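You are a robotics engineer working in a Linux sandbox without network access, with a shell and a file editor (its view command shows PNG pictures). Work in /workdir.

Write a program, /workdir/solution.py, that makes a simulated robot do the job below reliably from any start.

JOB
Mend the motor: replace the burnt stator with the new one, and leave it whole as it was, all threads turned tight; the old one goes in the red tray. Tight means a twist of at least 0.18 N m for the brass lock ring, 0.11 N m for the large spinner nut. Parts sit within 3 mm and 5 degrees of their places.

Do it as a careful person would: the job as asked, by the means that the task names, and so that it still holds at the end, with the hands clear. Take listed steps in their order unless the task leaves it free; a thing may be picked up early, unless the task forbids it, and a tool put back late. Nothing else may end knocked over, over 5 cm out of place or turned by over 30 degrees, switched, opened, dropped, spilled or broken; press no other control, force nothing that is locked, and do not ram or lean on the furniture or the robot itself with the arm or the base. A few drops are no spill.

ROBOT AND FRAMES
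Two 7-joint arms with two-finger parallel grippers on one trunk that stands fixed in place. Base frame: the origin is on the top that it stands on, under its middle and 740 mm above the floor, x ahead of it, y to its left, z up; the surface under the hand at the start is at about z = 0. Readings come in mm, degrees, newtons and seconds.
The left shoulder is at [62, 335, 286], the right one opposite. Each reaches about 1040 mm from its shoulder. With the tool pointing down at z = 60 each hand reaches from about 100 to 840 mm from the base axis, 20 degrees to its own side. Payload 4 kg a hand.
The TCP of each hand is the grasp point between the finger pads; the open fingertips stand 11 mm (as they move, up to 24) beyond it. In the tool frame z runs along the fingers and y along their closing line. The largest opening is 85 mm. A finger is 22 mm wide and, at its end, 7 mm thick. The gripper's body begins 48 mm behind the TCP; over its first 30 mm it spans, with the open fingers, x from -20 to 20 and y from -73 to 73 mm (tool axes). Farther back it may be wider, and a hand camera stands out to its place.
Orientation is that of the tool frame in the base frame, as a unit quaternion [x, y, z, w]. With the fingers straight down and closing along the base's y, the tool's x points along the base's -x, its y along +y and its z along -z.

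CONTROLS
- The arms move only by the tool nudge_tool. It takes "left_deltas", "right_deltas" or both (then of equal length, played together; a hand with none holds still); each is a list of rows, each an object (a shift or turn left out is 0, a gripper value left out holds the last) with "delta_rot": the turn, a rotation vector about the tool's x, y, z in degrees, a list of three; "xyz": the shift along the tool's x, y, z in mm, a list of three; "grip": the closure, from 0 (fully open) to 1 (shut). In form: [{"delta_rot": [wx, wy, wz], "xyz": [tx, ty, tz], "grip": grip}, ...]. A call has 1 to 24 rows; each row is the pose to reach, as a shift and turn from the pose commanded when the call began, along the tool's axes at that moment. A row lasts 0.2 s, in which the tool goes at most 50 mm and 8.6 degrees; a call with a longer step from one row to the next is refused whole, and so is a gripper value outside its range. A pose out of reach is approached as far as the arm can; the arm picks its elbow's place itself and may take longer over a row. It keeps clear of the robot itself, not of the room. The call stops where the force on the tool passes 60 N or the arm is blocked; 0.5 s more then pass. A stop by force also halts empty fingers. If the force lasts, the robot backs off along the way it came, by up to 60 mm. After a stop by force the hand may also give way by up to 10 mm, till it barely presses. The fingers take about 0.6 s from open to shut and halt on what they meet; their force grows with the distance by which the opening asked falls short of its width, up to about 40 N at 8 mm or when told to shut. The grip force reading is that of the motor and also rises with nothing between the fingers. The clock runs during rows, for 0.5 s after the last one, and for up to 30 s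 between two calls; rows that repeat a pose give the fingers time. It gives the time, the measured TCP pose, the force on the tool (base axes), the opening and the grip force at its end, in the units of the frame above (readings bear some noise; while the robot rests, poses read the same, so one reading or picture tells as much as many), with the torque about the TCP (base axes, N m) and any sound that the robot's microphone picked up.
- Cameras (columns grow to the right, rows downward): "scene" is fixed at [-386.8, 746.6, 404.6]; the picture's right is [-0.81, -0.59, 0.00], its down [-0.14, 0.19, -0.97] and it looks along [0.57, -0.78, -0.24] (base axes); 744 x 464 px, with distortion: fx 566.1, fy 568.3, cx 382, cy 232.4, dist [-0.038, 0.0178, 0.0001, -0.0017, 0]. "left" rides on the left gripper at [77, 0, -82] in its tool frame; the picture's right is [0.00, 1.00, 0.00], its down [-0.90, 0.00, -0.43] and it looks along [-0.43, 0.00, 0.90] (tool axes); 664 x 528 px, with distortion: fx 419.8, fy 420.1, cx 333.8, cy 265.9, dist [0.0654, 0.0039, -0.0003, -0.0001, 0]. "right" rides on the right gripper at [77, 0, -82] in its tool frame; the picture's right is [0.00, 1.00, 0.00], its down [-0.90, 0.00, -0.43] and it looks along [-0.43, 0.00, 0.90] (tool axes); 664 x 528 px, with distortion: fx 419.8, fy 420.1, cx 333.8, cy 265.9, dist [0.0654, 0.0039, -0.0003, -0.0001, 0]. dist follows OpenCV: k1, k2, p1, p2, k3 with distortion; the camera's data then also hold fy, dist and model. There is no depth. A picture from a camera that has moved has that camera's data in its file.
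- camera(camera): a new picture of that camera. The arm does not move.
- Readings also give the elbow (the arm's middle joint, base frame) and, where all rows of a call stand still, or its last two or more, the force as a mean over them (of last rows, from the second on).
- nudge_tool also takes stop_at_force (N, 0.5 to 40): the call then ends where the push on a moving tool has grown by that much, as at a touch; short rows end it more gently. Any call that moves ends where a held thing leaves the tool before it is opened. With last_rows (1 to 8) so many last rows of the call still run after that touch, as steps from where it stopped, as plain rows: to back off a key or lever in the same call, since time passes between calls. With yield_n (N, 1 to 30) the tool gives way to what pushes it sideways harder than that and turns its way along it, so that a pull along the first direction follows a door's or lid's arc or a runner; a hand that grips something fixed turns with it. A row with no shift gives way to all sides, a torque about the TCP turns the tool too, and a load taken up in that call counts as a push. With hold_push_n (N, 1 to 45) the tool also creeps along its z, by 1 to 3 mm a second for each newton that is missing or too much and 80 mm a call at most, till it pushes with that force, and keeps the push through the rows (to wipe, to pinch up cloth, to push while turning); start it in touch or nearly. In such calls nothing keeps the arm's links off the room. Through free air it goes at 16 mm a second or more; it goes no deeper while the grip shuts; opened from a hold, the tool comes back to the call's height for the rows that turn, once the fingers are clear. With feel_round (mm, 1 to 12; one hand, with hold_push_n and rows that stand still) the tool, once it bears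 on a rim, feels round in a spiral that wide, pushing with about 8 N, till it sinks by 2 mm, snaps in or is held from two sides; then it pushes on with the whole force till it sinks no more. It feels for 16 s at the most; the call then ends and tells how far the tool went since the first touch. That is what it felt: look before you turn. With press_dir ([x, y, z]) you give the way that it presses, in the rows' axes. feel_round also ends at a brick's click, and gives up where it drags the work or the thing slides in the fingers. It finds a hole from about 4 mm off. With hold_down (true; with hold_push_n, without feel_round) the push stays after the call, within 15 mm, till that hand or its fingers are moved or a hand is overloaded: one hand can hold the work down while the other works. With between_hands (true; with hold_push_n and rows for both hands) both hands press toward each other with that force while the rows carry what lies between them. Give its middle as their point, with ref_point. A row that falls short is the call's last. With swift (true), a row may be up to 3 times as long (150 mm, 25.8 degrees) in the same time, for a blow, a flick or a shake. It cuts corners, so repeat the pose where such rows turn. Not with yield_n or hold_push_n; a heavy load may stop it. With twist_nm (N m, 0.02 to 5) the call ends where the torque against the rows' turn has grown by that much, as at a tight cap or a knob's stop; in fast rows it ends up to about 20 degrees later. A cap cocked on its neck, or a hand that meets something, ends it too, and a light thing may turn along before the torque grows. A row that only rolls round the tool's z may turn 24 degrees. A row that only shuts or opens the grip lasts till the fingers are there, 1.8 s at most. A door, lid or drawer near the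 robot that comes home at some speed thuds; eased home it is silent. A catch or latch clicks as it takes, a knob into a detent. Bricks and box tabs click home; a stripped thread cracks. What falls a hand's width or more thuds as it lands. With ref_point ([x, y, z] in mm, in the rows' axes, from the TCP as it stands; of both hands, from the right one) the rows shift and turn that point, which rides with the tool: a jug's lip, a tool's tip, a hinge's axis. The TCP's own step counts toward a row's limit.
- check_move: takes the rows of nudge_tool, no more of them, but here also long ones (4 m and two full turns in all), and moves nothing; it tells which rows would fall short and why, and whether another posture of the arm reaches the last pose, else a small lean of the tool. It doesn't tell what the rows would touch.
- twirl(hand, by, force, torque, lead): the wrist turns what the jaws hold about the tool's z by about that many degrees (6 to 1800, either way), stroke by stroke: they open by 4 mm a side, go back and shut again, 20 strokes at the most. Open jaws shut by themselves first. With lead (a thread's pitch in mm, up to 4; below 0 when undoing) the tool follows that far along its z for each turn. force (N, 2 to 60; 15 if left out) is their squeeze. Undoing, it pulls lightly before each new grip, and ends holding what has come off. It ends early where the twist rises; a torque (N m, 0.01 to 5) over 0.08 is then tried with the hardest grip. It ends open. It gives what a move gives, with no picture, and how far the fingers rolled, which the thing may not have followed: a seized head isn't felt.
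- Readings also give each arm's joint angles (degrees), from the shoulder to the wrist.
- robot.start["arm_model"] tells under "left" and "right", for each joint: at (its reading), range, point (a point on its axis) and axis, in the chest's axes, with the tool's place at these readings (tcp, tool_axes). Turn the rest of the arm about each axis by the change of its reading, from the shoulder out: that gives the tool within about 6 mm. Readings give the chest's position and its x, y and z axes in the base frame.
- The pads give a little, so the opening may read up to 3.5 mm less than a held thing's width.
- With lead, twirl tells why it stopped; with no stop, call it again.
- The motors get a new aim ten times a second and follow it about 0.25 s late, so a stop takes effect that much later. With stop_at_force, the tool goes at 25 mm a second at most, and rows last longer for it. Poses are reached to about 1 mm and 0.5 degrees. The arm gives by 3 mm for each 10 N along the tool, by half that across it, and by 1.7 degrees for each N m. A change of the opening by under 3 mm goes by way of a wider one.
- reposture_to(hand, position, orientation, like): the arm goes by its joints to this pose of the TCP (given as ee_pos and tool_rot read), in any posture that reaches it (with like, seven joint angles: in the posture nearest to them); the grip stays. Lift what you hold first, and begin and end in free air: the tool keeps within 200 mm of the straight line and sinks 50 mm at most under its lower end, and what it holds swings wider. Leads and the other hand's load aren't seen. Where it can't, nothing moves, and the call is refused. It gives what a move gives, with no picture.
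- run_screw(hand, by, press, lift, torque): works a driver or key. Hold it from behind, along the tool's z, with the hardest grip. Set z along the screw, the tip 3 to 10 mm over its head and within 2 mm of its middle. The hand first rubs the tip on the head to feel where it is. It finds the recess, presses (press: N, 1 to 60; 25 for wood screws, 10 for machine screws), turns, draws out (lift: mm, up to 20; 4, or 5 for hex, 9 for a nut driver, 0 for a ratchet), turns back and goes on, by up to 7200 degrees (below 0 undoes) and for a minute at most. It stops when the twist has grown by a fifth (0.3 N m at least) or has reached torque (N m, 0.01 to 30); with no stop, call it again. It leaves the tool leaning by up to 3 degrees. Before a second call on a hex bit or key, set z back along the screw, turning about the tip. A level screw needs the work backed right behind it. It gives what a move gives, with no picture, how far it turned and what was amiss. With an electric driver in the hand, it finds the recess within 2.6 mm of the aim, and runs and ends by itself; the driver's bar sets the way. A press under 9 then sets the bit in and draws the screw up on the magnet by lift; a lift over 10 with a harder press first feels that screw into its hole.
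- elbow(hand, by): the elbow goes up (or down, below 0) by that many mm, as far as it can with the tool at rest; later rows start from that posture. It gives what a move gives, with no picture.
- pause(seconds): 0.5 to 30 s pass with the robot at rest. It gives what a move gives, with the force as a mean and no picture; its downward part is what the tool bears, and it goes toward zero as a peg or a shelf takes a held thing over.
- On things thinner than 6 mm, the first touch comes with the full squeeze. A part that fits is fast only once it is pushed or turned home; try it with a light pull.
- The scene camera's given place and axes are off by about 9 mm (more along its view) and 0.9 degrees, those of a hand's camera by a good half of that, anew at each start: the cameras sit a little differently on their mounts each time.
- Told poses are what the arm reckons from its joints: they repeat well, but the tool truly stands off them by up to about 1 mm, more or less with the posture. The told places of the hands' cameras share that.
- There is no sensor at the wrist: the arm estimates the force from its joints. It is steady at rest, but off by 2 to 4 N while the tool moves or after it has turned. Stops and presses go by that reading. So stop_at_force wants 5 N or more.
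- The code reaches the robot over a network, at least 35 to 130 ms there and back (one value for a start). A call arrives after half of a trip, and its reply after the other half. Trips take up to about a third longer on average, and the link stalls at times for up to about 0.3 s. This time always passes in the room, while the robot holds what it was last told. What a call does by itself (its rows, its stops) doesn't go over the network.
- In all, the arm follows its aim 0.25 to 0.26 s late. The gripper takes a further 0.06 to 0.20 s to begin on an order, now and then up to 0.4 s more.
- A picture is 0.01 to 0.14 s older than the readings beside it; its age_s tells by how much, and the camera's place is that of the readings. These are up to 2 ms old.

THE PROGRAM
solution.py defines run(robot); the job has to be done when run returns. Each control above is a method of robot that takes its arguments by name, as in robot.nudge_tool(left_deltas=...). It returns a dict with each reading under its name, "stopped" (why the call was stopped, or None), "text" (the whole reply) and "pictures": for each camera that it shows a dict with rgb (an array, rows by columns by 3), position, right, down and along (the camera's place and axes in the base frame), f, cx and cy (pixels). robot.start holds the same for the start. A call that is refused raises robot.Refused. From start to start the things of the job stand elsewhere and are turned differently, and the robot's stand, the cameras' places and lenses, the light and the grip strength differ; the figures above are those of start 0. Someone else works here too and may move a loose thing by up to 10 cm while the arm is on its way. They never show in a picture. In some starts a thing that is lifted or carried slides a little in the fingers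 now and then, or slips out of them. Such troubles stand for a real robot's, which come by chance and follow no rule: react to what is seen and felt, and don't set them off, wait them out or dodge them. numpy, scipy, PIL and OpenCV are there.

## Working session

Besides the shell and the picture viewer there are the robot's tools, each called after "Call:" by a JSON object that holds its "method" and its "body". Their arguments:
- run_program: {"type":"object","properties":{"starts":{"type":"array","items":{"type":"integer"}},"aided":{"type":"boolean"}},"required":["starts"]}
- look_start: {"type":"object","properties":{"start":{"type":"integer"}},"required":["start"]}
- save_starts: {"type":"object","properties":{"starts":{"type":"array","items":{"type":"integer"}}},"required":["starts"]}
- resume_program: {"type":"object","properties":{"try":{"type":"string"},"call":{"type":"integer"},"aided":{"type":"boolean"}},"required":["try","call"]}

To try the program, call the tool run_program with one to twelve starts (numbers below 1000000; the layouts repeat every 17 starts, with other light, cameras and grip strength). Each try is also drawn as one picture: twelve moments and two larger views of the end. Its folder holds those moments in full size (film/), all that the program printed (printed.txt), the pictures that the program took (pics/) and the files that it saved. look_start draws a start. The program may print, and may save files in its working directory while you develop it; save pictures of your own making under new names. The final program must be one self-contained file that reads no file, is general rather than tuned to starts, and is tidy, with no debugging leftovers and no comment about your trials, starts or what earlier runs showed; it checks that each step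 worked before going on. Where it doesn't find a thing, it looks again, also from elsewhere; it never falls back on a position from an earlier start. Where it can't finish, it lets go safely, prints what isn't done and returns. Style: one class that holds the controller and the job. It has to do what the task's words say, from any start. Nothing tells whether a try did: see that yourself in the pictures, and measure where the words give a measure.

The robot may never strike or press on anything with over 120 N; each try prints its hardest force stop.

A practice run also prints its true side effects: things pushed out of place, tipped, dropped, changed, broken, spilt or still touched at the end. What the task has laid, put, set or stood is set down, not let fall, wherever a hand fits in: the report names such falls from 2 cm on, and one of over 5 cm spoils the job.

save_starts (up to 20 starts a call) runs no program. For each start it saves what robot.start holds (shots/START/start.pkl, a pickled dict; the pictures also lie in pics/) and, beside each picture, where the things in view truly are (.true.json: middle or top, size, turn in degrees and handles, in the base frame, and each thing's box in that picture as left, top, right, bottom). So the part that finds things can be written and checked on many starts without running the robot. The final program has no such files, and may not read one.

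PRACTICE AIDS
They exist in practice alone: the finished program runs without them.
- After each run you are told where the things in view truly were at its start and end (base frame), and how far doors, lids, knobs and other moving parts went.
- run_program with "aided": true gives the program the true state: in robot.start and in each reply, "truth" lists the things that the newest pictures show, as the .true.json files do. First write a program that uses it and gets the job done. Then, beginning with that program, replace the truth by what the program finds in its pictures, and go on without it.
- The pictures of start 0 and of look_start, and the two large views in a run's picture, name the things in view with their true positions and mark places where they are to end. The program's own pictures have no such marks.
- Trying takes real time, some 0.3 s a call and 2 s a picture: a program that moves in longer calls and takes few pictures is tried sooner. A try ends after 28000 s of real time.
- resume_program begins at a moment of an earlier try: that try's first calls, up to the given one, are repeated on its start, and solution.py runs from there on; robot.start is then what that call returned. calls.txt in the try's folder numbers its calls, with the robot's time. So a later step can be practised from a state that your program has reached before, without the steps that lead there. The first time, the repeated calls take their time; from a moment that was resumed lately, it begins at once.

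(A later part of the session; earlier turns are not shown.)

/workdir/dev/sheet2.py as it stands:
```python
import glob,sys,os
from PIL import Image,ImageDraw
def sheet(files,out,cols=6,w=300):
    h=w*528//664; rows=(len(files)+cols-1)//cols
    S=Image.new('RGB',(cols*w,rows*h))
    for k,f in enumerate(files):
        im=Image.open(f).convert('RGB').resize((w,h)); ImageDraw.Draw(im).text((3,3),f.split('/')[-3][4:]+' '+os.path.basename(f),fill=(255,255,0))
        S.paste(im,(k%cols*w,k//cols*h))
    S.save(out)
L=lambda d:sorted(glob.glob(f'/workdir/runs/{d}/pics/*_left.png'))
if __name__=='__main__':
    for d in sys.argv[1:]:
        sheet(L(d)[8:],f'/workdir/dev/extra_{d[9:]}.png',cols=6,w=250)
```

Call:
{"method": "run_program", "body": {"starts": [162,163,164,165,166,167,168,169,170,171,176,183]}}

```text
start 162: the program ran to its end; ended at 564 s after 301 calls; force stops 0; side effects: none; picture: runs/053_start162/film.png
truly, at the start (base frame, mm): new stator middle [-6.0, -244.0, 9.0], turned -9.0 degrees; long propeller middle [110.0, 50.0, 86.0], turned -75.0 degrees; blue washer middle [110.0, 50.0, 93.0], turned -90.0 degrees; rotor bell middle [110.0, 50.0, 71.0], turned -90.0 degrees; large spinner nut middle [110.0, 50.0, 108.0], turned -90.0 degrees; scrap top [382.0, 353.0, 4.0], turned 131.0 degrees; leaflet middle [355.0, 14.0, 133.0], turned -96.0 degrees; red tray middle [382.0, 353.0, 14.0], turned 131.0 degrees; purple stock bin middle [450.0, 630.0, 35.0], turned -86.0 degrees
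truly, at the end (base frame, mm): new stator middle [110.0, 50.0, 48.0], turned -177.0 degrees; white spacer collar middle [110.0, 50.0, 60.0], turned -144.0 degrees; long propeller middle [110.0, 50.0, 86.0], turned -76.0 degrees; blue washer middle [110.0, 50.0, 93.0], turned -91.0 degrees; brass lock ring middle [110.0, 50.0, 67.0], turned -27.0 degrees; rotor bell middle [110.0, 50.0, 71.0], turned -91.0 degrees; large spinner nut middle [110.0, 50.0, 108.0], turned -91.0 degrees; burnt stator middle [381.0, 355.0, 13.0], turned -60.0 degrees; leaflet middle [355.0, 14.0, 133.0], turned -96.0 degrees
The lock ring held 0.44 N m.
The spinner nut held 0.15 N m.
The motor is mended.

start 163: the program ran to its end; ended at 434 s after 238 calls; force stops 0; side effects: none; picture: runs/053_start163/film.png
truly, at the start (base frame, mm): new stator middle [156.0, -244.0, 9.0], turned 179.0 degrees; long propeller middle [160.0, -100.0, 86.0], turned -75.0 degrees; blue washer middle [160.0, -100.0, 93.0], turned -90.0 degrees; rotor bell middle [160.0, -100.0, 71.0], turned -90.0 degrees; large spinner nut middle [160.0, -100.0, 108.0], turned -90.0 degrees; scrap top [441.0, 161.0, 4.0], turned 178.0 degrees; leaflet middle [365.0, -228.0, 133.0], turned -95.0 degrees; red tray middle [441.0, 161.0, 14.0], turned 178.0 degrees; orange wire reel middle [530.0, -660.0, 25.0], turned -90.0 degrees
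truly, at the end (base frame, mm): new stator middle [160.0, -100.0, 48.0], turned 142.0 degrees; long propeller middle [160.0, -100.0, 86.0], turned -76.0 degrees; blue washer middle [160.0, -100.0, 93.0], turned -91.0 degrees; brass lock ring middle [160.0, -100.0, 67.0], turned -17.0 degrees; rotor bell middle [160.0, -100.0, 71.0], turned -91.0 degrees; large spinner nut middle [160.0, -100.0, 108.0], turned -90.0 degrees; burnt stator middle [440.0, 160.0, 13.0], turned -90.0 degrees; scrap top [441.0, 161.0, 4.0], turned 178.0 degrees; leaflet middle [365.0, -228.0, 133.0], turned -95.0 degrees
The lock ring held 0.48 N m.
The spinner nut held 0.15 N m.
The motor is mended.

start 164: the program ran to its end; ended at 579 s after 329 calls; force stops 0; side effects: none; picture: runs/053_start164/film.png
truly, at the start (base frame, mm): long propeller middle [110.0, 50.0, 86.0], turned -75.0 degrees; blue washer middle [110.0, 50.0, 93.0], turned -90.0 degrees; rotor bell middle [110.0, 50.0, 71.0], turned -90.0 degrees; large spinner nut middle [110.0, 50.0, 108.0], turned -90.0 degrees; scrap top [471.0, 409.0, 4.0], turned 153.0 degrees; leaflet middle [349.0, 66.0, 133.0], turned -73.0 degrees; purple stock bin middle [450.0, 630.0, 35.0], turned -86.0 degrees; red tray middle [471.0, 409.0, 14.0], turned 153.0 degrees
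truly, at the end (base frame, mm): new stator middle [110.0, 50.0, 48.0], turned -1.0 degrees; white spacer collar middle [110.0, 51.0, 60.0], turned -135.0 degrees; long propeller middle [110.0, 50.0, 86.0], turned -76.0 degrees; blue washer middle [110.0, 50.0, 93.0], turned -91.0 degrees; brass lock ring middle [110.0, 50.0, 67.0], turned 154.0 degrees; rotor bell middle [110.0, 50.0, 71.0], turned -92.0 degrees; large spinner nut middle [110.0, 50.0, 108.0], turned -91.0 degrees; burnt stator middle [470.0, 408.0, 13.0], turned -65.0 degrees; scrap top [471.0, 409.0, 4.0], turned 153.0 degrees; leaflet middle [349.0, 66.0, 133.0], turned -73.0 degrees
The lock ring held 0.31 N m.
The spinner nut held 0.15 N m.
The motor is mended.

start 165: the program ran to its end; ended at 457 s after 239 calls; force stops 0; side effects: none; picture: runs/053_start165/film.png
truly, at the start (base frame, mm): new stator middle [34.0, -103.0, 9.0], turned 74.0 degrees; long propeller middle [160.0, 0.0, 86.0], turned -75.0 degrees; rotor bell middle [160.0, 0.0, 71.0], turned -90.0 degrees; large spinner nut middle [160.0, 0.0, 108.0], turned -90.0 degrees; burnt stator middle [160.0, 0.0, 48.0], turned -90.0 degrees; scrap top [425.0, 373.0, 4.0], turned -171.0 degrees; leaflet middle [449.0, 23.0, 133.0], turned -83.0 degrees; red tray middle [425.0, 373.0, 14.0], turned -171.0 degrees; purple stock bin middle [500.0, 580.0, 35.0], turned -86.0 degrees
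truly, at the end (base frame, mm): new stator middle [160.0, 0.0, 48.0], turned 94.0 degrees; white spacer collar middle [160.0, 0.0, 60.0], turned 31.0 degrees; long propeller middle [160.0, 0.0, 86.0], turned -76.0 degrees; blue washer middle [160.0, 0.0, 93.0], turned -91.0 degrees; brass lock ring middle [160.0, 0.0, 67.0], turned -54.0 degrees; rotor bell middle [160.0, 0.0, 71.0], turned -91.0 degrees; large spinner nut middle [160.0, 0.0, 108.0], turned -90.0 degrees; burnt stator middle [423.0, 374.0, 13.0], turned -89.0 degrees; scrap top [425.0, 373.0, 4.0], turned -171.0 degrees; leaflet middle [449.0, 23.0, 133.0], turned -83.0 degrees
The lock ring held 0.31 N m.
The spinner nut held 0.15 N m.
The motor is mended.

start 166: the simulator could not run this start; take another

start 167: the program ran to its end; ended at 469 s after 257 calls; force stops 0; side effects: none; picture: runs/053_start167/film.png
truly, at the start (base frame, mm): new stator middle [7.0, -202.0, 9.0], turned -58.0 degrees; long propeller middle [160.0, -200.0, 86.0], turned -75.0 degrees; blue washer middle [160.0, -200.0, 93.0], turned -90.0 degrees; rotor bell middle [160.0, -200.0, 71.0], turned -90.0 degrees; large spinner nut middle [160.0, -200.0, 108.0], turned -90.0 degrees; scrap top [409.0, 228.0, 4.0], turned 148.0 degrees; leaflet middle [435.0, -173.0, 133.0], turned -87.0 degrees; orange wire reel middle [530.0, -760.0, 25.0], turned -90.0 degrees; red tray middle [409.0, 228.0, 14.0], turned 148.0 degrees
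truly, at the end (base frame, mm): new stator middle [160.0, -200.0, 48.0], turned -12.0 degrees; white spacer collar middle [160.0, -200.0, 60.0], turned -166.0 degrees; long propeller middle [160.0, -200.0, 86.0], turned -76.0 degrees; blue washer middle [160.0, -200.0, 93.0], turned -91.0 degrees; brass lock ring middle [160.0, -200.0, 67.0], turned -59.0 degrees; rotor bell middle [160.0, -200.0, 71.0], turned -91.0 degrees; large spinner nut middle [160.0, -200.0, 108.0], turned -90.0 degrees; burnt stator middle [408.0, 229.0, 13.0], turned -120.0 degrees; scrap top [409.0, 228.0, 4.0], turned 148.0 degrees; leaflet middle [435.0, -173.0, 133.0], turned -87.0 degrees
The lock ring held 0.35 N m.
The spinner nut held 0.15 N m.
The motor is mended.

start 168: the program ran to its end; ended at 470 s after 254 calls; force stops 0; side effects: none; picture: runs/053_start168/film.png
truly, at the start (base frame, mm): new stator middle [41.0, -183.0, 9.0], turned 43.0 degrees; long propeller middle [160.0, -100.0, 86.0], turned -75.0 degrees; blue washer middle [160.0, -100.0, 93.0], turned -90.0 degrees; rotor bell middle [160.0, -100.0, 71.0], turned -90.0 degrees; large spinner nut middle [160.0, -100.0, 108.0], turned -90.0 degrees; scrap top [362.0, 287.0, 4.0], turned 138.0 degrees; leaflet middle [410.0, -64.0, 133.0], turned -83.0 degrees; red tray middle [362.0, 287.0, 14.0], turned 138.0 degrees
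truly, at the end (base frame, mm): new stator middle [160.0, -100.0, 48.0], turned 98.0 degrees; white spacer collar middle [160.0, -100.0, 60.0], turned -97.0 degrees; long propeller middle [160.0, -100.0, 86.0], turned -77.0 degrees; blue washer middle [160.0, -100.0, 93.0], turned -92.0 degrees; brass lock ring middle [160.0, -100.0, 67.0], turned 163.0 degrees; rotor bell middle [160.0, -100.0, 71.0], turned -92.0 degrees; large spinner nut middle [160.0, -100.0, 108.0], turned -91.0 degrees; burnt stator middle [362.0, 288.0, 13.0], turned -120.0 degrees; leaflet middle [410.0, -64.0, 133.0], turned -83.0 degrees
The lock ring held 0.50 N m.
The spinner nut held 0.15 N m.
The motor is mended.

start 169: the program ran to its end; ended at 549 s after 313 calls; force stops 0; side effects: none; picture: runs/053_start169/film.png
truly, at the start (base frame, mm): new stator middle [84.0, -185.0, 9.0], turned -66.0 degrees; long propeller middle [110.0, 50.0, 86.0], turned -75.0 degrees; blue washer middle [110.0, 50.0, 93.0], turned -90.0 degrees; rotor bell middle [110.0, 50.0, 71.0], turned -90.0 degrees; large spinner nut middle [110.0, 50.0, 108.0], turned -90.0 degrees; scrap top [330.0, 383.0, 4.0], turned -175.0 degrees; leaflet middle [291.0, 64.0, 133.0], turned -85.0 degrees; purple stock bin middle [450.0, 630.0, 35.0], turned -86.0 degrees; red tray middle [330.0, 383.0, 14.0], turned -175.0 degrees
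truly, at the end (base frame, mm): new stator middle [110.0, 50.0, 48.0], turned -133.0 degrees; white spacer collar middle [110.0, 50.0, 60.0], turned -94.0 degrees; long propeller middle [110.0, 50.0, 86.0], turned -75.0 degrees; blue washer middle [110.0, 50.0, 93.0], turned -90.0 degrees; brass lock ring middle [110.0, 50.0, 67.0], turned 80.0 degrees; rotor bell middle [110.0, 50.0, 71.0], turned -90.0 degrees; large spinner nut middle [110.0, 50.0, 108.0], turned -90.0 degrees; burnt stator middle [329.0, 382.0, 13.0], turned 90.0 degrees; scrap top [330.0, 383.0, 4.0], turned -175.0 degrees; leaflet middle [291.0, 64.0, 133.0], turned -85.0 degrees
The lock ring held 0.30 N m.
The spinner nut held 0.15 N m.
The motor is mended.

start 170: the program ran to its end; ended at 462 s after 257 calls; force stops 0; side effects: none; picture: runs/053_start170/film.png
truly, at the start (base frame, mm): new stator middle [19.0, -188.0, 9.0], turned 93.0 degrees; long propeller middle [160.0, -100.0, 86.0], turned -75.0 degrees; blue washer middle [160.0, -100.0, 93.0], turned -90.0 degrees; rotor bell middle [160.0, -100.0, 71.0], turned -90.0 degrees; large spinner nut middle [160.0, -100.0, 108.0], turned -90.0 degrees; scrap top [395.0, 269.0, 4.0], turned 138.0 degrees; leaflet middle [382.0, -109.0, 133.0], turned -82.0 degrees; red tray middle [395.0, 269.0, 14.0], turned 138.0 degrees
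truly, at the end (base frame, mm): new stator middle [160.0, -100.0, 48.0], turned 140.0 degrees; white spacer collar middle [160.0, -100.0, 60.0], turned -86.0 degrees; long propeller middle [160.0, -100.0, 86.0], turned -76.0 degrees; blue washer middle [160.0, -100.0, 93.0], turned -91.0 degrees; brass lock ring middle [160.0, -100.0, 67.0], turned -45.0 degrees; rotor bell middle [160.0, -100.0, 71.0], turned -91.0 degrees; large spinner nut middle [160.0, -100.0, 108.0], turned -90.0 degrees; burnt stator middle [396.0, 268.0, 13.0], turned -121.0 degrees; scrap top [395.0, 269.0, 4.0], turned 138.0 degrees; leaflet middle [382.0, -109.0, 133.0], turned -82.0 degrees
The lock ring held 0.32 N m.
The spinner nut held 0.15 N m.
The motor is mended.

start 171: the program ran to its end; ended at 441 s after 235 calls; force stops 0; side effects: none; picture: runs/053_start171/film.png
truly, at the start (base frame, mm): new stator middle [-1.0, -220.0, 9.0], turned 156.0 degrees; long propeller middle [160.0, -100.0, 86.0], turned -75.0 degrees; blue washer middle [160.0, -100.0, 93.0], turned -90.0 degrees; rotor bell middle [160.0, -100.0, 71.0], turned -90.0 degrees; large spinner nut middle [160.0, -100.0, 108.0], turned -90.0 degrees; scrap top [388.0, 253.0, 4.0], turned 149.0 degrees; leaflet middle [327.0, -166.0, 133.0], turned -90.0 degrees; orange wire reel middle [530.0, -660.0, 25.0], turned -90.0 degrees
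truly, at the end (base frame, mm): new stator middle [160.0, -100.0, 48.0], turned -84.0 degrees; white spacer collar middle [160.0, -100.0, 60.0], turned 63.0 degrees; long propeller middle [160.0, -100.0, 86.0], turned -75.0 degrees; blue washer middle [160.0, -100.0, 93.0], turned -90.0 degrees; brass lock ring middle [160.0, -100.0, 67.0], turned -15.0 degrees; rotor bell middle [160.0, -100.0, 71.0], turned -90.0 degrees; large spinner nut middle [160.0, -100.0, 108.0], turned -90.0 degrees; burnt stator middle [386.0, 254.0, 13.0], turned -120.0 degrees; scrap top [388.0, 253.0, 4.0], turned 149.0 degrees; leaflet middle [327.0, -166.0, 133.0], turned -90.0 degrees
The lock ring held 0.33 N m.
The spinner nut held 0.15 N m.
The motor is mended.

start 176: the program ran to its end; ended at 507 s after 298 calls; force stops 0; side effects: none; picture: runs/053_start176/film.png
truly, at the start (base frame, mm): long propeller middle [110.0, -50.0, 86.0], turned -75.0 degrees; rotor bell middle [110.0, -50.0, 71.0], turned -90.0 degrees; large spinner nut middle [110.0, -50.0, 108.0], turned -90.0 degrees; scrap top [331.0, 305.0, 4.0], turned 139.0 degrees; leaflet middle [403.0, -47.0, 133.0], turned -73.0 degrees; red tray middle [331.0, 305.0, 14.0], turned 139.0 degrees
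truly, at the end (base frame, mm): new stator middle [110.0, -50.0, 48.0], turned 141.0 degrees; white spacer collar middle [110.0, -50.0, 60.0], turned -113.0 degrees; long propeller middle [110.0, -50.0, 86.0], turned -76.0 degrees; blue washer middle [110.0, -50.0, 93.0], turned -90.0 degrees; brass lock ring middle [110.0, -50.0, 67.0], turned -126.0 degrees; rotor bell middle [110.0, -50.0, 71.0], turned -91.0 degrees; large spinner nut middle [110.0, -50.0, 108.0], turned -90.0 degrees; burnt stator middle [332.0, 305.0, 13.0], turned 31.0 degrees; leaflet middle [403.0, -47.0, 133.0], turned -73.0 degrees
The lock ring held 0.30 N m.
The spinner nut held 0.15 N m.
The motor is mended.

start 183: the program ran to its end; ended at 527 s after 266 calls; force stops 0; side effects: none; picture: runs/053_start183/film.png
truly, at the start (base frame, mm): new stator middle [28.0, -232.0, 9.0], turned -111.0 degrees; long propeller middle [60.0, -100.0, 86.0], turned -75.0 degrees; blue washer middle [60.0, -100.0, 93.0], turned -90.0 degrees; rotor bell middle [60.0, -100.0, 71.0], turned -90.0 degrees; large spinner nut middle [60.0, -100.0, 108.0], turned -90.0 degrees; scrap top [294.0, 279.0, 4.0], turned 143.0 degrees; leaflet middle [263.0, -121.0, 133.0], turned -94.0 degrees
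truly, at the end (base frame, mm): new stator middle [60.0, -100.0, 48.0], turned 73.0 degrees; white spacer collar middle [60.0, -100.0, 60.0], turned -73.0 degrees; long propeller middle [60.0, -100.0, 86.0], turned -77.0 degrees; blue washer middle [60.0, -100.0, 93.0], turned -92.0 degrees; brass lock ring middle [60.0, -100.0, 67.0], turned -48.0 degrees; rotor bell middle [60.0, -100.0, 71.0], turned -92.0 degrees; large spinner nut middle [60.0, -100.0, 108.0], turned -91.0 degrees; burnt stator middle [295.0, 279.0, 13.0], turned 30.0 degrees; scrap top [294.0, 279.0, 4.0], turned 143.0 degrees; leaflet middle [263.0, -121.0, 133.0], turned -94.0 degrees
The lock ring held 0.26 N m.
The spinner nut held 0.15 N m.
The motor is mended.
```

```bash
cd /workdir && for d in runs/053_*; do echo -n "${d#runs/053_start}:$(ls $d/pics/*.png | wc -l) "; done; echo; cat dev/mc.out | cut -c1-200; pgrep -f mc.py | wc -l
```

```text
162:35 163:35 164:43 165:35 167:37 168:35 169:35 170:37 171:35 176:35 183:39 
0 The motor is mended.roto[198.  26.] lock[ 166. -230.] coll[ 230. -198.] 
1 The motor is mended.roto[166.  58.] lock[  54. -150.] coll[ 166. -230.] 
2 The motor is mended.roto[262. -86.] lock[  54. -150.] coll[ 150. -230.] 
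3 The motor is mended.roto[262. -22.] lock[ 182. -118.] coll[ 102. -118.] 
4 The motor is mended.roto[262. -22.] lock[ 166. -118.] coll[246. 138.] 
5 The motor is mended.roto[262. -86.] lock[  54. -150.] coll[ 166. -214.] 
6 The motor is mended.roto[214. -38.] lock[ 118. -166.] coll[  38. -166.] grip the new stator:14 tilt -20; fit the new stator:14 tilt -20
7 The motor is mended.roto[ 166. -118.] lock[214. 106.] coll[  86. -150.] 
8 The motor is mended.roto[ 182. -118.] lock[230. 122.] coll[ 102. -150.] 
9 The motor is mended.roto[182. -70.] lock[  86. -134.] coll[  22. -150.] grip the new stator:14 tilt -10; fit the new stator:14 tilt -10
10 The motor is mended.roto[198.  26.] lock[  54. -150.] coll[ 214. -230.] 
11 The motor is mended.roto[214. -22.] lock[ 150. -102.] coll[ 102. -166.] 
12 The motor is mended.roto[278.  -6.] lock[ 166. -118.] coll[ 230. -118.] 
13 The motor is mended.roto[134.  74.] lock[ 102. -214.] coll[ 134. -182.] set the collar down:6; set the burnt stator down:14 tilt -6; grip the new stator:14 tilt -10; fit the new stator:36 tilt -10
   collar [ 131. -269.] there is no room to reach the collar
   collar [ 127. -268.] hemmed
   lock ring [ 132. -287.] hemmed
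14 The motor is mended.roto[ 262. -214.] lock[182. -70.] coll[ 198. -326.] 
15 The motor is mended.roto[ 262. -134.] lock[ 166. -230.] coll[198.  26.] 
16 The motor is mended.roto[ 150. -118.] lock[  22. -134.] coll[ 246. -246.] 
[(('collar', 0), 2), (('collar', 1), 168), (('lock ring', 0), 1), (('lock ring', 1), 169), (('new stator', 1), 170), (('rotor', 1), 170)]
0
```

```bash
cd /workdir && python3 - <<'EOF'
import sys; sys.path.insert(0,'dev')
from sheet2 import *
sheet(L('053_start164')[8:],'dev/extra_164.png',cols=9,w=190)
sheet(L('053_start183')[8:],'dev/extra_183.png',cols=10,w=170)
sheet(L('053_start167')[8:]+L('053_start170')[8:],'dev/extra_167_170.png',cols=9,w=180)
EOF
```

```text
(no output)
```

View /workdir/dev/extra_164.png

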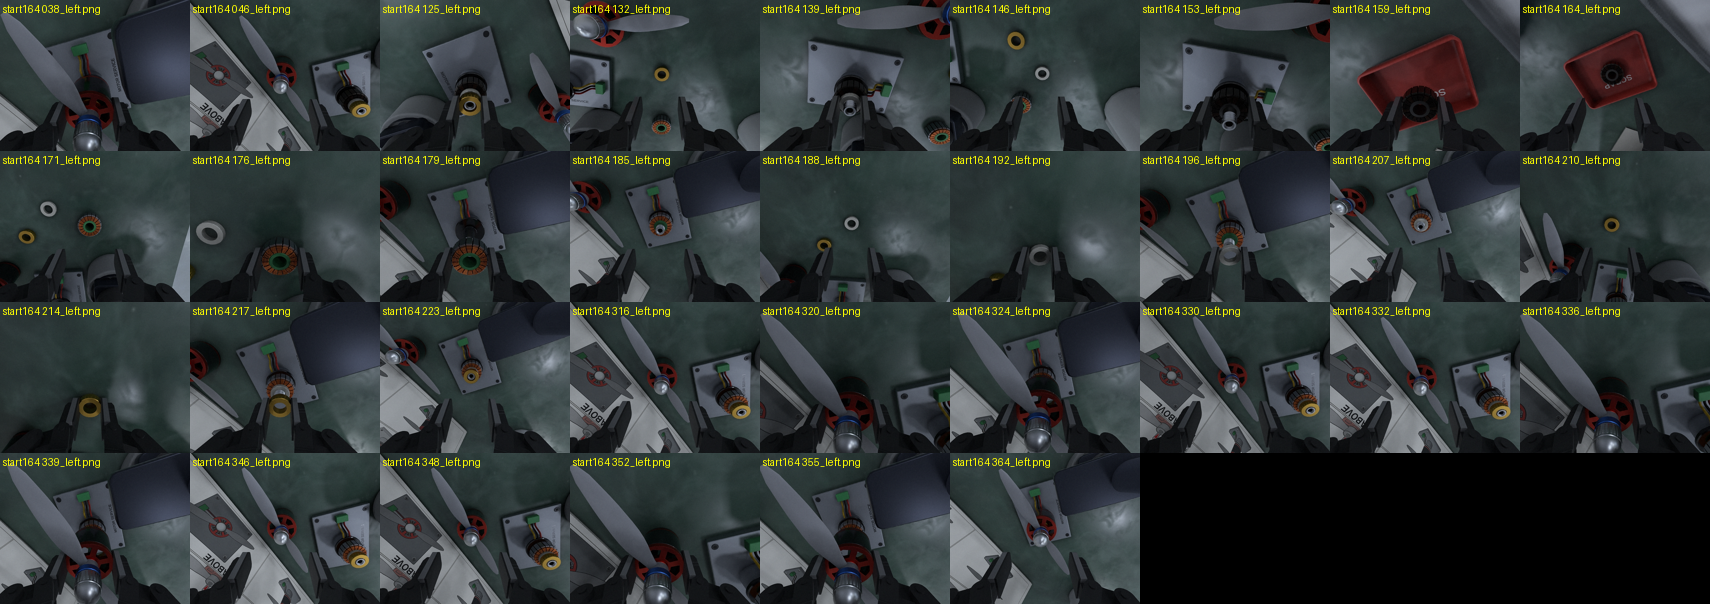

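View /workdir/dev/extra_183.png

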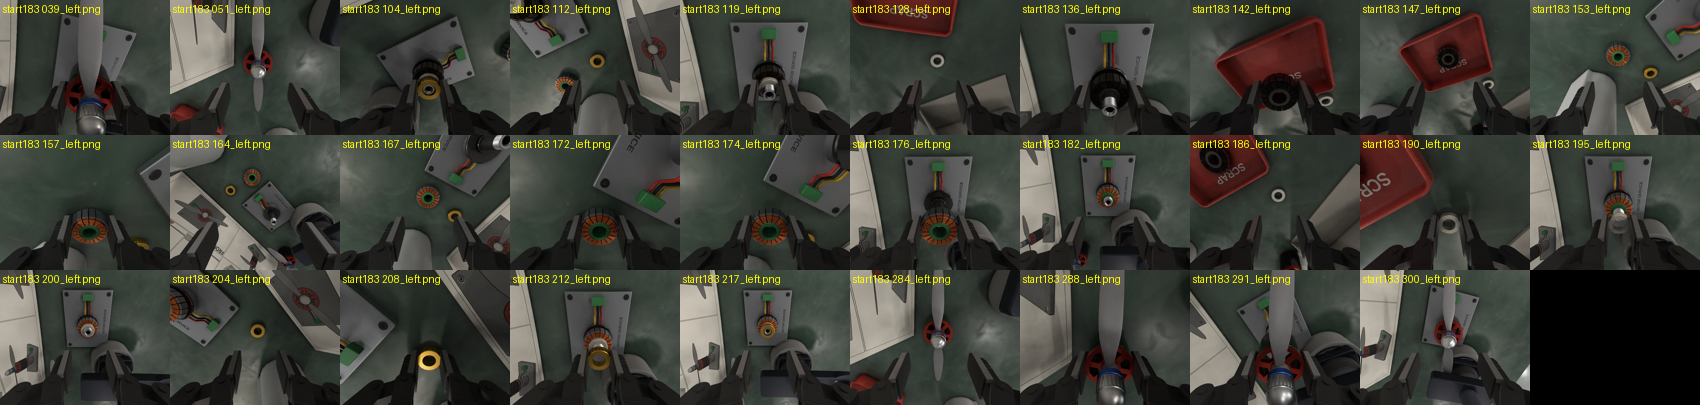

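View /workdir/dev/extra_167_170.png

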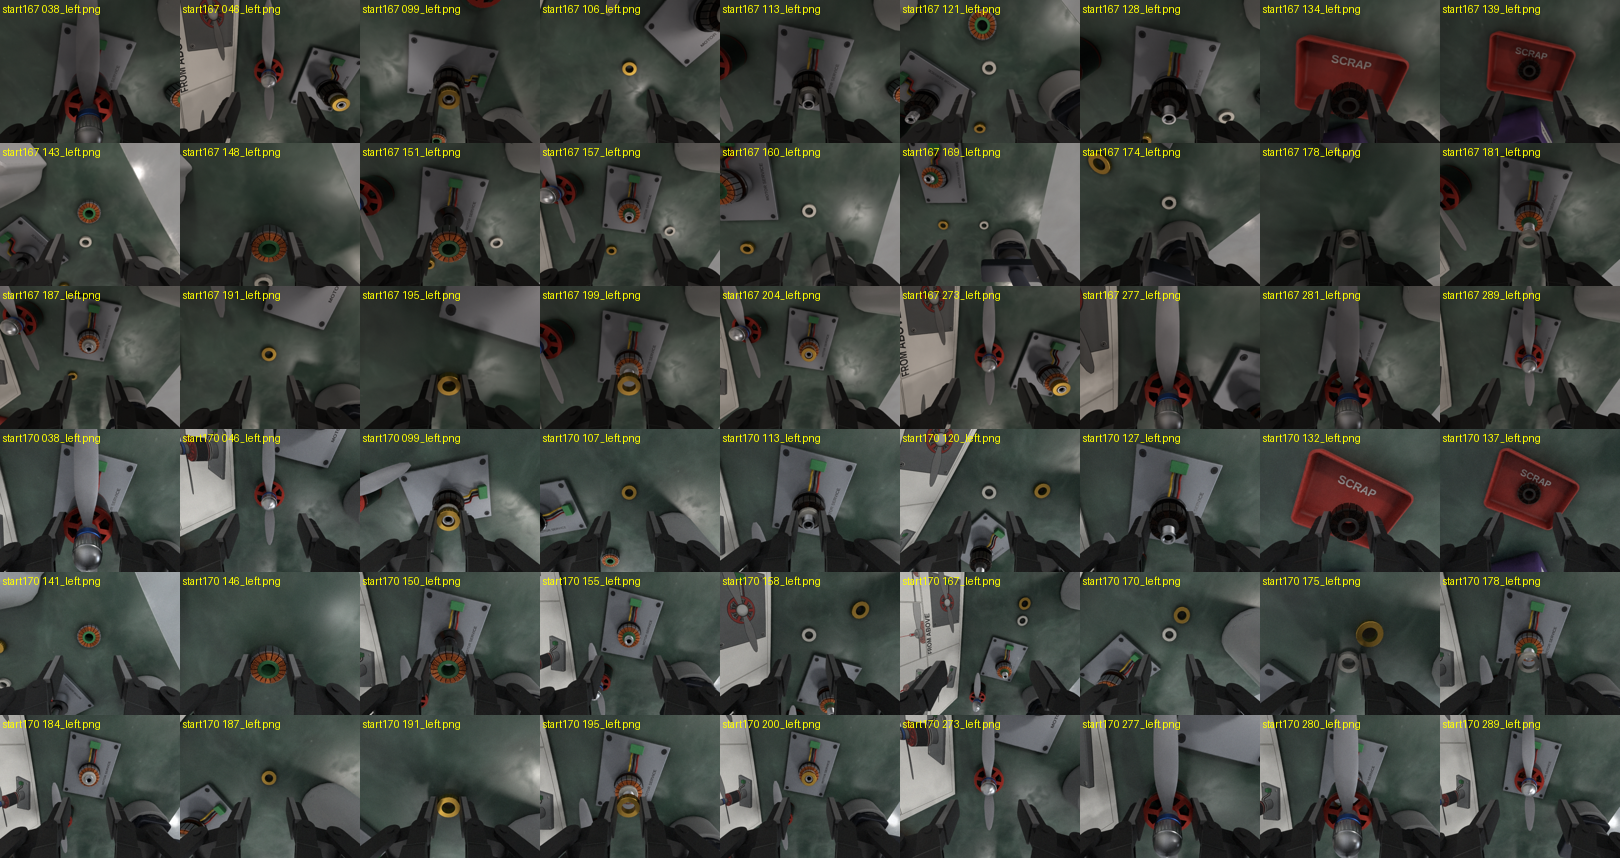

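Call:
{"method": "run_program", "body": {"starts": [172,173,174,175,177,178,179,181,186,193,200,188]}}

```text
start 172: the program ran to its end; ended at 494 s after 260 calls; force stops 0; side effects: none; picture: runs/054_start172/film.png
truly, at the start (base frame, mm): new stator middle [233.0, -245.0, 9.0], turned 145.0 degrees; long propeller middle [160.0, -100.0, 86.0], turned -75.0 degrees; rotor bell middle [160.0, -100.0, 71.0], turned -90.0 degrees; large spinner nut middle [160.0, -100.0, 108.0], turned -90.0 degrees; burnt stator middle [160.0, -100.0, 48.0], turned -90.0 degrees; scrap top [417.0, 235.0, 4.0], turned 175.0 degrees; leaflet middle [431.0, -95.0, 133.0], turned -95.0 degrees; red tray middle [417.0, 235.0, 14.0], turned 175.0 degrees; orange wire reel middle [530.0, -660.0, 25.0], turned -90.0 degrees
truly, at the end (base frame, mm): new stator middle [160.0, -100.0, 48.0], turned 142.0 degrees; white spacer collar middle [160.0, -100.0, 60.0], turned -100.0 degrees; long propeller middle [160.0, -100.0, 86.0], turned -77.0 degrees; blue washer middle [160.0, -100.0, 93.0], turned -92.0 degrees; brass lock ring middle [160.0, -100.0, 67.0], turned -17.0 degrees; rotor bell middle [160.0, -100.0, 71.0], turned -92.0 degrees; large spinner nut middle [160.0, -100.0, 108.0], turned -91.0 degrees; burnt stator middle [418.0, 236.0, 13.0], turned 59.0 degrees; scrap top [417.0, 235.0, 4.0], turned 175.0 degrees; leaflet middle [431.0, -95.0, 133.0], turned -95.0 degrees
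The lock ring held 0.28 N m.
The spinner nut held 0.15 N m.
The motor is mended.

start 173: the program ran to its end; ended at 473 s after 251 calls; force stops 0; side effects: none; picture: runs/054_start173/film.png
truly, at the start (base frame, mm): new stator middle [148.0, -181.0, 9.0], turned 175.0 degrees; long propeller middle [160.0, 0.0, 86.0], turned -75.0 degrees; blue washer middle [160.0, 0.0, 93.0], turned -90.0 degrees; rotor bell middle [160.0, 0.0, 71.0], turned -90.0 degrees; large spinner nut middle [160.0, 0.0, 108.0], turned -90.0 degrees; leaflet middle [422.0, -13.0, 133.0], turned -83.0 degrees; red tray middle [353.0, 284.0, 14.0], turned 175.0 degrees
truly, at the end (base frame, mm): new stator middle [160.0, 0.0, 48.0], turned -165.0 degrees; white spacer collar middle [160.0, 0.0, 60.0], turned -121.0 degrees; long propeller middle [160.0, 0.0, 86.0], turned -76.0 degrees; blue washer middle [160.0, 0.0, 93.0], turned -91.0 degrees; brass lock ring middle [160.0, 0.0, 67.0], turned -62.0 degrees; rotor bell middle [160.0, 0.0, 71.0], turned -91.0 degrees; large spinner nut middle [160.0, 0.0, 108.0], turned -90.0 degrees; burnt stator middle [354.0, 284.0, 13.0], turned 60.0 degrees; scrap top [353.0, 284.0, 4.0], turned 175.0 degrees; leaflet middle [422.0, -13.0, 133.0], turned -83.0 degrees; red tray middle [353.0, 284.0, 14.0], turned 175.0 degrees
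The lock ring held 0.30 N m.
The spinner nut held 0.15 N m.
The motor is mended.

start 174: the program ran to its end; ended at 452 s after 238 calls; force stops 0; side effects: none; picture: runs/054_start174/film.png
truly, at the start (base frame, mm): new stator middle [36.0, -190.0, 9.0], turned -73.0 degrees; long propeller middle [160.0, 0.0, 86.0], turned -75.0 degrees; blue washer middle [160.0, 0.0, 93.0], turned -90.0 degrees; rotor bell middle [160.0, 0.0, 71.0], turned -90.0 degrees; large spinner nut middle [160.0, 0.0, 108.0], turned -90.0 degrees; scrap top [405.0, 252.0, 4.0], turned 139.0 degrees; leaflet middle [443.0, -114.0, 133.0], turned -84.0 degrees; red tray middle [405.0, 252.0, 14.0], turned 139.0 degrees
truly, at the end (base frame, mm): new stator middle [160.0, 0.0, 48.0], turned -13.0 degrees; white spacer collar middle [161.0, 0.0, 60.0], turned -82.0 degrees; long propeller middle [160.0, 0.0, 86.0], turned -76.0 degrees; blue washer middle [160.0, 0.0, 93.0], turned -91.0 degrees; brass lock ring middle [160.0, 0.0, 67.0], turned -51.0 degrees; rotor bell middle [160.0, 0.0, 71.0], turned -91.0 degrees; large spinner nut middle [160.0, 0.0, 108.0], turned -90.0 degrees; burnt stator middle [405.0, 253.0, 13.0], turned -120.0 degrees; leaflet middle [443.0, -114.0, 133.0], turned -84.0 degrees; red tray middle [405.0, 252.0, 14.0], turned 139.0 degrees
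The lock ring held 0.40 N m.
The spinner nut held 0.15 N m.
The motor is mended.

start 175: the program ran to its end; ended at 507 s after 284 calls; force stops 0; side effects: none; picture: runs/054_start175/film.png
truly, at the start (base frame, mm): new stator middle [214.0, -268.0, 9.0], turned 24.0 degrees; long propeller middle [160.0, -100.0, 86.0], turned -75.0 degrees; blue washer middle [160.0, -100.0, 93.0], turned -90.0 degrees; rotor bell middle [160.0, -100.0, 71.0], turned -90.0 degrees; large spinner nut middle [160.0, -100.0, 108.0], turned -90.0 degrees; scrap top [417.0, 265.0, 4.0], turned 134.0 degrees; leaflet middle [408.0, -210.0, 133.0], turned -98.0 degrees; orange wire reel middle [530.0, -660.0, 25.0], turned -90.0 degrees; red tray middle [417.0, 265.0, 14.0], turned 134.0 degrees
truly, at the end (base frame, mm): new stator middle [160.0, -100.0, 48.0], turned 22.0 degrees; white spacer collar middle [160.0, -101.0, 60.0], turned 44.0 degrees; long propeller middle [160.0, -100.0, 86.0], turned -77.0 degrees; blue washer middle [160.0, -100.0, 93.0], turned -92.0 degrees; brass lock ring middle [160.0, -100.0, 67.0], turned -13.0 degrees; rotor bell middle [160.0, -100.0, 71.0], turned -92.0 degrees; large spinner nut middle [160.0, -100.0, 108.0], turned -91.0 degrees; burnt stator middle [416.0, 266.0, 13.0], turned -120.0 degrees; leaflet middle [408.0, -210.0, 133.0], turned -98.0 degrees
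The lock ring held 0.39 N m.
The spinner nut held 0.15 N m.
The motor is mended.

start 177: the program ran to its end; ended at 502 s after 259 calls; force stops 0; side effects: none; picture: runs/054_start177/film.png
truly, at the start (base frame, mm): new stator middle [21.0, -212.0, 9.0], turned 48.0 degrees; long propeller middle [160.0, 0.0, 86.0], turned -75.0 degrees; blue washer middle [160.0, 0.0, 93.0], turned -90.0 degrees; rotor bell middle [160.0, 0.0, 71.0], turned -90.0 degrees; large spinner nut middle [160.0, 0.0, 108.0], turned -90.0 degrees; scrap top [438.0, 409.0, 4.0], turned -162.0 degrees; leaflet middle [370.0, 14.0, 133.0], turned -96.0 degrees; red tray middle [438.0, 409.0, 14.0], turned -162.0 degrees
truly, at the end (base frame, mm): new stator middle [160.0, 0.0, 48.0], turned -172.0 degrees; white spacer collar middle [160.0, 0.0, 60.0], turned -122.0 degrees; long propeller middle [160.0, 0.0, 86.0], turned -77.0 degrees; blue washer middle [160.0, 0.0, 93.0], turned -92.0 degrees; brass lock ring middle [160.0, 0.0, 67.0], turned 144.0 degrees; rotor bell middle [160.0, 0.0, 71.0], turned -92.0 degrees; large spinner nut middle [160.0, 0.0, 108.0], turned -91.0 degrees; burnt stator middle [435.0, 411.0, 13.0], turned -88.0 degrees; leaflet middle [370.0, 14.0, 133.0], turned -96.0 degrees
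The lock ring held 0.30 N m.
The spinner nut held 0.15 N m.
The motor is mended.

start 178: the program ran to its end; ended at 842 s after 433 calls; force stops 0; side effects: none; picture: runs/054_start178/film.png
truly, at the start (base frame, mm): new stator middle [119.0, -231.0, 9.0], turned -96.0 degrees; long propeller middle [160.0, 0.0, 86.0], turned -75.0 degrees; brass lock ring middle [160.0, 0.0, 67.0], turned -90.0 degrees; rotor bell middle [160.0, 0.0, 71.0], turned -90.0 degrees; large spinner nut middle [160.0, 0.0, 108.0], turned -90.0 degrees; burnt stator middle [160.0, 0.0, 48.0], turned -90.0 degrees; scrap top [358.0, 402.0, 4.0], turned 176.0 degrees; leaflet middle [397.0, -32.0, 133.0], turned -93.0 degrees; red tray middle [358.0, 402.0, 14.0], turned 176.0 degrees
truly, at the end (base frame, mm): new stator middle [160.0, 0.0, 48.0], turned -7.0 degrees; white spacer collar middle [160.0, 0.0, 60.0], turned -124.0 degrees; long propeller middle [160.0, 0.0, 86.0], turned -77.0 degrees; blue washer middle [160.0, 0.0, 93.0], turned -92.0 degrees; brass lock ring middle [160.0, 0.0, 67.0], turned -147.0 degrees; rotor bell middle [160.0, 0.0, 71.0], turned -92.0 degrees; large spinner nut middle [160.0, 0.0, 108.0], turned -91.0 degrees; leaflet middle [397.0, -32.0, 133.0], turned -93.0 degrees
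The lock ring held 0.29 N m.
The spinner nut held 0.15 N m.
The motor is mended.

start 179: the program ran to its end; ended at 554 s after 311 calls; force stops 0; side effects: none; picture: runs/054_start179/film.png
truly, at the start (base frame, mm): new stator middle [-6.0, -244.0, 9.0], turned -9.0 degrees; long propeller middle [110.0, 50.0, 86.0], turned -75.0 degrees; blue washer middle [110.0, 50.0, 93.0], turned -90.0 degrees; rotor bell middle [110.0, 50.0, 71.0], turned -90.0 degrees; large spinner nut middle [110.0, 50.0, 108.0], turned -90.0 degrees; scrap top [382.0, 353.0, 4.0], turned 131.0 degrees; leaflet middle [355.0, 14.0, 133.0], turned -96.0 degrees; red tray middle [382.0, 353.0, 14.0], turned 131.0 degrees; purple stock bin middle [450.0, 630.0, 35.0], turned -86.0 degrees
truly, at the end (base frame, mm): new stator middle [110.0, 50.0, 48.0], turned 164.0 degrees; white spacer collar middle [111.0, 50.0, 60.0], turned -180.0 degrees; long propeller middle [110.0, 50.0, 86.0], turned -76.0 degrees; blue washer middle [110.0, 50.0, 93.0], turned -91.0 degrees; brass lock ring middle [110.0, 50.0, 67.0], turned -26.0 degrees; rotor bell middle [110.0, 50.0, 71.0], turned -91.0 degrees; large spinner nut middle [110.0, 50.0, 108.0], turned -90.0 degrees; burnt stator middle [383.0, 354.0, 13.0], turned -60.0 degrees; leaflet middle [355.0, 14.0, 133.0], turned -96.0 degrees
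The lock ring held 0.26 N m.
The spinner nut held 0.15 N m.
The motor is mended.

start 181: the program ran to its end; ended at 521 s after 292 calls; force stops 0; side effects: none; picture: runs/054_start181/film.png
truly, at the start (base frame, mm): new stator middle [37.0, -120.0, 9.0], turned 7.0 degrees; long propeller middle [110.0, 50.0, 86.0], turned -75.0 degrees; blue washer middle [110.0, 50.0, 93.0], turned -90.0 degrees; rotor bell middle [110.0, 50.0, 71.0], turned -90.0 degrees; large spinner nut middle [110.0, 50.0, 108.0], turned -90.0 degrees; scrap top [471.0, 409.0, 4.0], turned 153.0 degrees; leaflet middle [349.0, 66.0, 133.0], turned -73.0 degrees; red tray middle [471.0, 409.0, 14.0], turned 153.0 degrees; purple stock bin middle [450.0, 630.0, 35.0], turned -86.0 degrees
truly, at the end (base frame, mm): new stator middle [110.0, 50.0, 48.0], turned -5.0 degrees; white spacer collar middle [110.0, 50.0, 60.0], turned -155.0 degrees; long propeller middle [110.0, 50.0, 86.0], turned -76.0 degrees; blue washer middle [110.0, 50.0, 93.0], turned -91.0 degrees; brass lock ring middle [110.0, 50.0, 67.0], turned 155.0 degrees; rotor bell middle [110.0, 50.0, 71.0], turned -91.0 degrees; large spinner nut middle [110.0, 50.0, 108.0], turned -91.0 degrees; burnt stator middle [470.0, 408.0, 13.0], turned -90.0 degrees; scrap top [471.0, 409.0, 4.0], turned 153.0 degrees; leaflet middle [349.0, 66.0, 133.0], turned -73.0 degrees
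The lock ring held 0.28 N m.
The spinner nut held 0.15 N m.
The motor is mended.

start 186: the program ran to its end; ended at 551 s after 307 calls; force stops 0; side effects: none; picture: runs/054_start186/film.png
truly, at the start (base frame, mm): new stator middle [84.0, -185.0, 9.0], turned -66.0 degrees; long propeller middle [110.0, 50.0, 86.0], turned -75.0 degrees; blue washer middle [110.0, 50.0, 93.0], turned -90.0 degrees; rotor bell middle [110.0, 50.0, 71.0], turned -90.0 degrees; large spinner nut middle [110.0, 50.0, 108.0], turned -90.0 degrees; scrap top [330.0, 383.0, 4.0], turned -175.0 degrees; leaflet middle [291.0, 64.0, 133.0], turned -85.0 degrees; red tray middle [330.0, 383.0, 14.0], turned -175.0 degrees; purple stock bin middle [450.0, 630.0, 35.0], turned -86.0 degrees
truly, at the end (base frame, mm): new stator middle [110.0, 50.0, 48.0], turned -123.0 degrees; white spacer collar middle [111.0, 50.0, 60.0], turned -95.0 degrees; long propeller middle [110.0, 50.0, 86.0], turned -75.0 degrees; blue washer middle [110.0, 50.0, 93.0], turned -90.0 degrees; brass lock ring middle [110.0, 50.0, 67.0], turned 81.0 degrees; rotor bell middle [110.0, 50.0, 71.0], turned -90.0 degrees; large spinner nut middle [110.0, 50.0, 108.0], turned -90.0 degrees; leaflet middle [291.0, 64.0, 133.0], turned -85.0 degrees
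The lock ring held 0.38 N m.
The spinner nut held 0.15 N m.
The motor is mended.

start 193: the program ran to its end; ended at 509 s after 296 calls; force stops 0; side effects: none; picture: runs/054_start193/film.png
truly, at the start (base frame, mm): new stator middle [85.0, -239.0, 9.0], turned -104.0 degrees; long propeller middle [110.0, -50.0, 86.0], turned -75.0 degrees; blue washer middle [110.0, -50.0, 93.0], turned -90.0 degrees; rotor bell middle [110.0, -50.0, 71.0], turned -90.0 degrees; large spinner nut middle [110.0, -50.0, 108.0], turned -90.0 degrees; scrap top [331.0, 305.0, 4.0], turned 139.0 degrees; leaflet middle [403.0, -47.0, 133.0], turned -73.0 degrees; red tray middle [331.0, 305.0, 14.0], turned 139.0 degrees; orange wire reel middle [480.0, -610.0, 25.0], turned -90.0 degrees
truly, at the end (base frame, mm): new stator middle [110.0, -50.0, 48.0], turned 141.0 degrees; white spacer collar middle [110.0, -50.0, 60.0], turned -115.0 degrees; long propeller middle [110.0, -50.0, 86.0], turned -76.0 degrees; blue washer middle [110.0, -50.0, 93.0], turned -91.0 degrees; brass lock ring middle [110.0, -50.0, 67.0], turned -88.0 degrees; rotor bell middle [110.0, -50.0, 71.0], turned -91.0 degrees; large spinner nut middle [110.0, -50.0, 108.0], turned -91.0 degrees; burnt stator middle [331.0, 305.0, 13.0], turned 30.0 degrees; scrap top [331.0, 305.0, 4.0], turned 139.0 degrees; leaflet middle [403.0, -47.0, 133.0], turned -73.0 degrees
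The lock ring held 0.31 N m.
The spinner nut held 0.15 N m.
The motor is mended.

start 200: the program ran to its end; ended at 522 s after 264 calls; force stops 0; side effects: none; picture: runs/054_start200/film.png
truly, at the start (base frame, mm): new stator middle [28.0, -232.0, 9.0], turned -111.0 degrees; long propeller middle [60.0, -100.0, 86.0], turned -75.0 degrees; blue washer middle [60.0, -100.0, 93.0], turned -90.0 degrees; rotor bell middle [60.0, -100.0, 71.0], turned -90.0 degrees; large spinner nut middle [60.0, -100.0, 108.0], turned -90.0 degrees; scrap top [294.0, 279.0, 4.0], turned 143.0 degrees; leaflet middle [263.0, -121.0, 133.0], turned -94.0 degrees
truly, at the end (base frame, mm): new stator middle [60.0, -100.0, 48.0], turned 22.0 degrees; white spacer collar middle [60.0, -100.0, 60.0], turned -66.0 degrees; long propeller middle [59.0, -100.0, 86.0], turned -76.0 degrees; blue washer middle [60.0, -100.0, 93.0], turned -92.0 degrees; brass lock ring middle [60.0, -100.0, 67.0], turned -48.0 degrees; rotor bell middle [60.0, -100.0, 71.0], turned -91.0 degrees; large spinner nut middle [60.0, -100.0, 108.0], turned -91.0 degrees; burnt stator middle [297.0, 280.0, 13.0], turned 30.0 degrees; scrap top [294.0, 279.0, 4.0], turned 143.0 degrees; leaflet middle [263.0, -121.0, 133.0], turned -94.0 degrees
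The lock ring held 0.38 N m.
The spinner nut held 0.15 N m.
The motor is mended.

start 188: the program ran to its end; ended at 499 s after 272 calls; force stops 0; side effects: none; picture: runs/054_start188/film.png
truly, at the start (base frame, mm): new stator middle [-1.0, -220.0, 9.0], turned 156.0 degrees; long propeller middle [160.0, -100.0, 86.0], turned -75.0 degrees; blue washer middle [160.0, -100.0, 93.0], turned -90.0 degrees; rotor bell middle [160.0, -100.0, 71.0], turned -90.0 degrees; large spinner nut middle [160.0, -100.0, 108.0], turned -90.0 degrees; scrap top [388.0, 253.0, 4.0], turned 149.0 degrees; leaflet middle [327.0, -166.0, 133.0], turned -90.0 degrees; orange wire reel middle [530.0, -660.0, 25.0], turned -90.0 degrees; red tray middle [388.0, 253.0, 14.0], turned 149.0 degrees
truly, at the end (base frame, mm): new stator middle [160.0, -100.0, 48.0], turned -84.0 degrees; white spacer collar middle [160.0, -100.0, 60.0], turned 52.0 degrees; long propeller middle [160.0, -100.0, 86.0], turned -76.0 degrees; blue washer middle [160.0, -100.0, 93.0], turned -91.0 degrees; brass lock ring middle [160.0, -100.0, 67.0], turned 16.0 degrees; rotor bell middle [160.0, -100.0, 71.0], turned -91.0 degrees; large spinner nut middle [160.0, -100.0, 108.0], turned -90.0 degrees; burnt stator middle [387.0, 254.0, 13.0], turned -121.0 degrees; scrap top [388.0, 253.0, 4.0], turned 149.0 degrees; leaflet middle [327.0, -166.0, 133.0], turned -90.0 degrees
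The lock ring held 0.26 N m.
The spinner nut held 0.15 N m.
The motor is mended.
```

```bash
cd /workdir && for d in runs/054_*; do echo -n "${d#runs/054_start}:$(ls $d/pics/*.png | wc -l) "; done; echo; python3 - <<'EOF'
import sys; sys.path.insert(0,'dev')
from sheet2 import *
import glob
for d in sorted(glob.glob('runs/054_*')):
    n=d.split('/')[1]
    if len(glob.glob(d+'/pics/*.png'))>35: sheet(L(n)[8:],f'dev/extra_{n[9:]}.png',cols=10,w=170)
sheet([L('054_start186')[16]],'dev/tray_186.png',cols=1,w=300)
EOF
```

```text
172:40 173:39 174:35 175:40 177:35 178:80 179:39 181:35 186:35 188:39 193:37 200:35 
```

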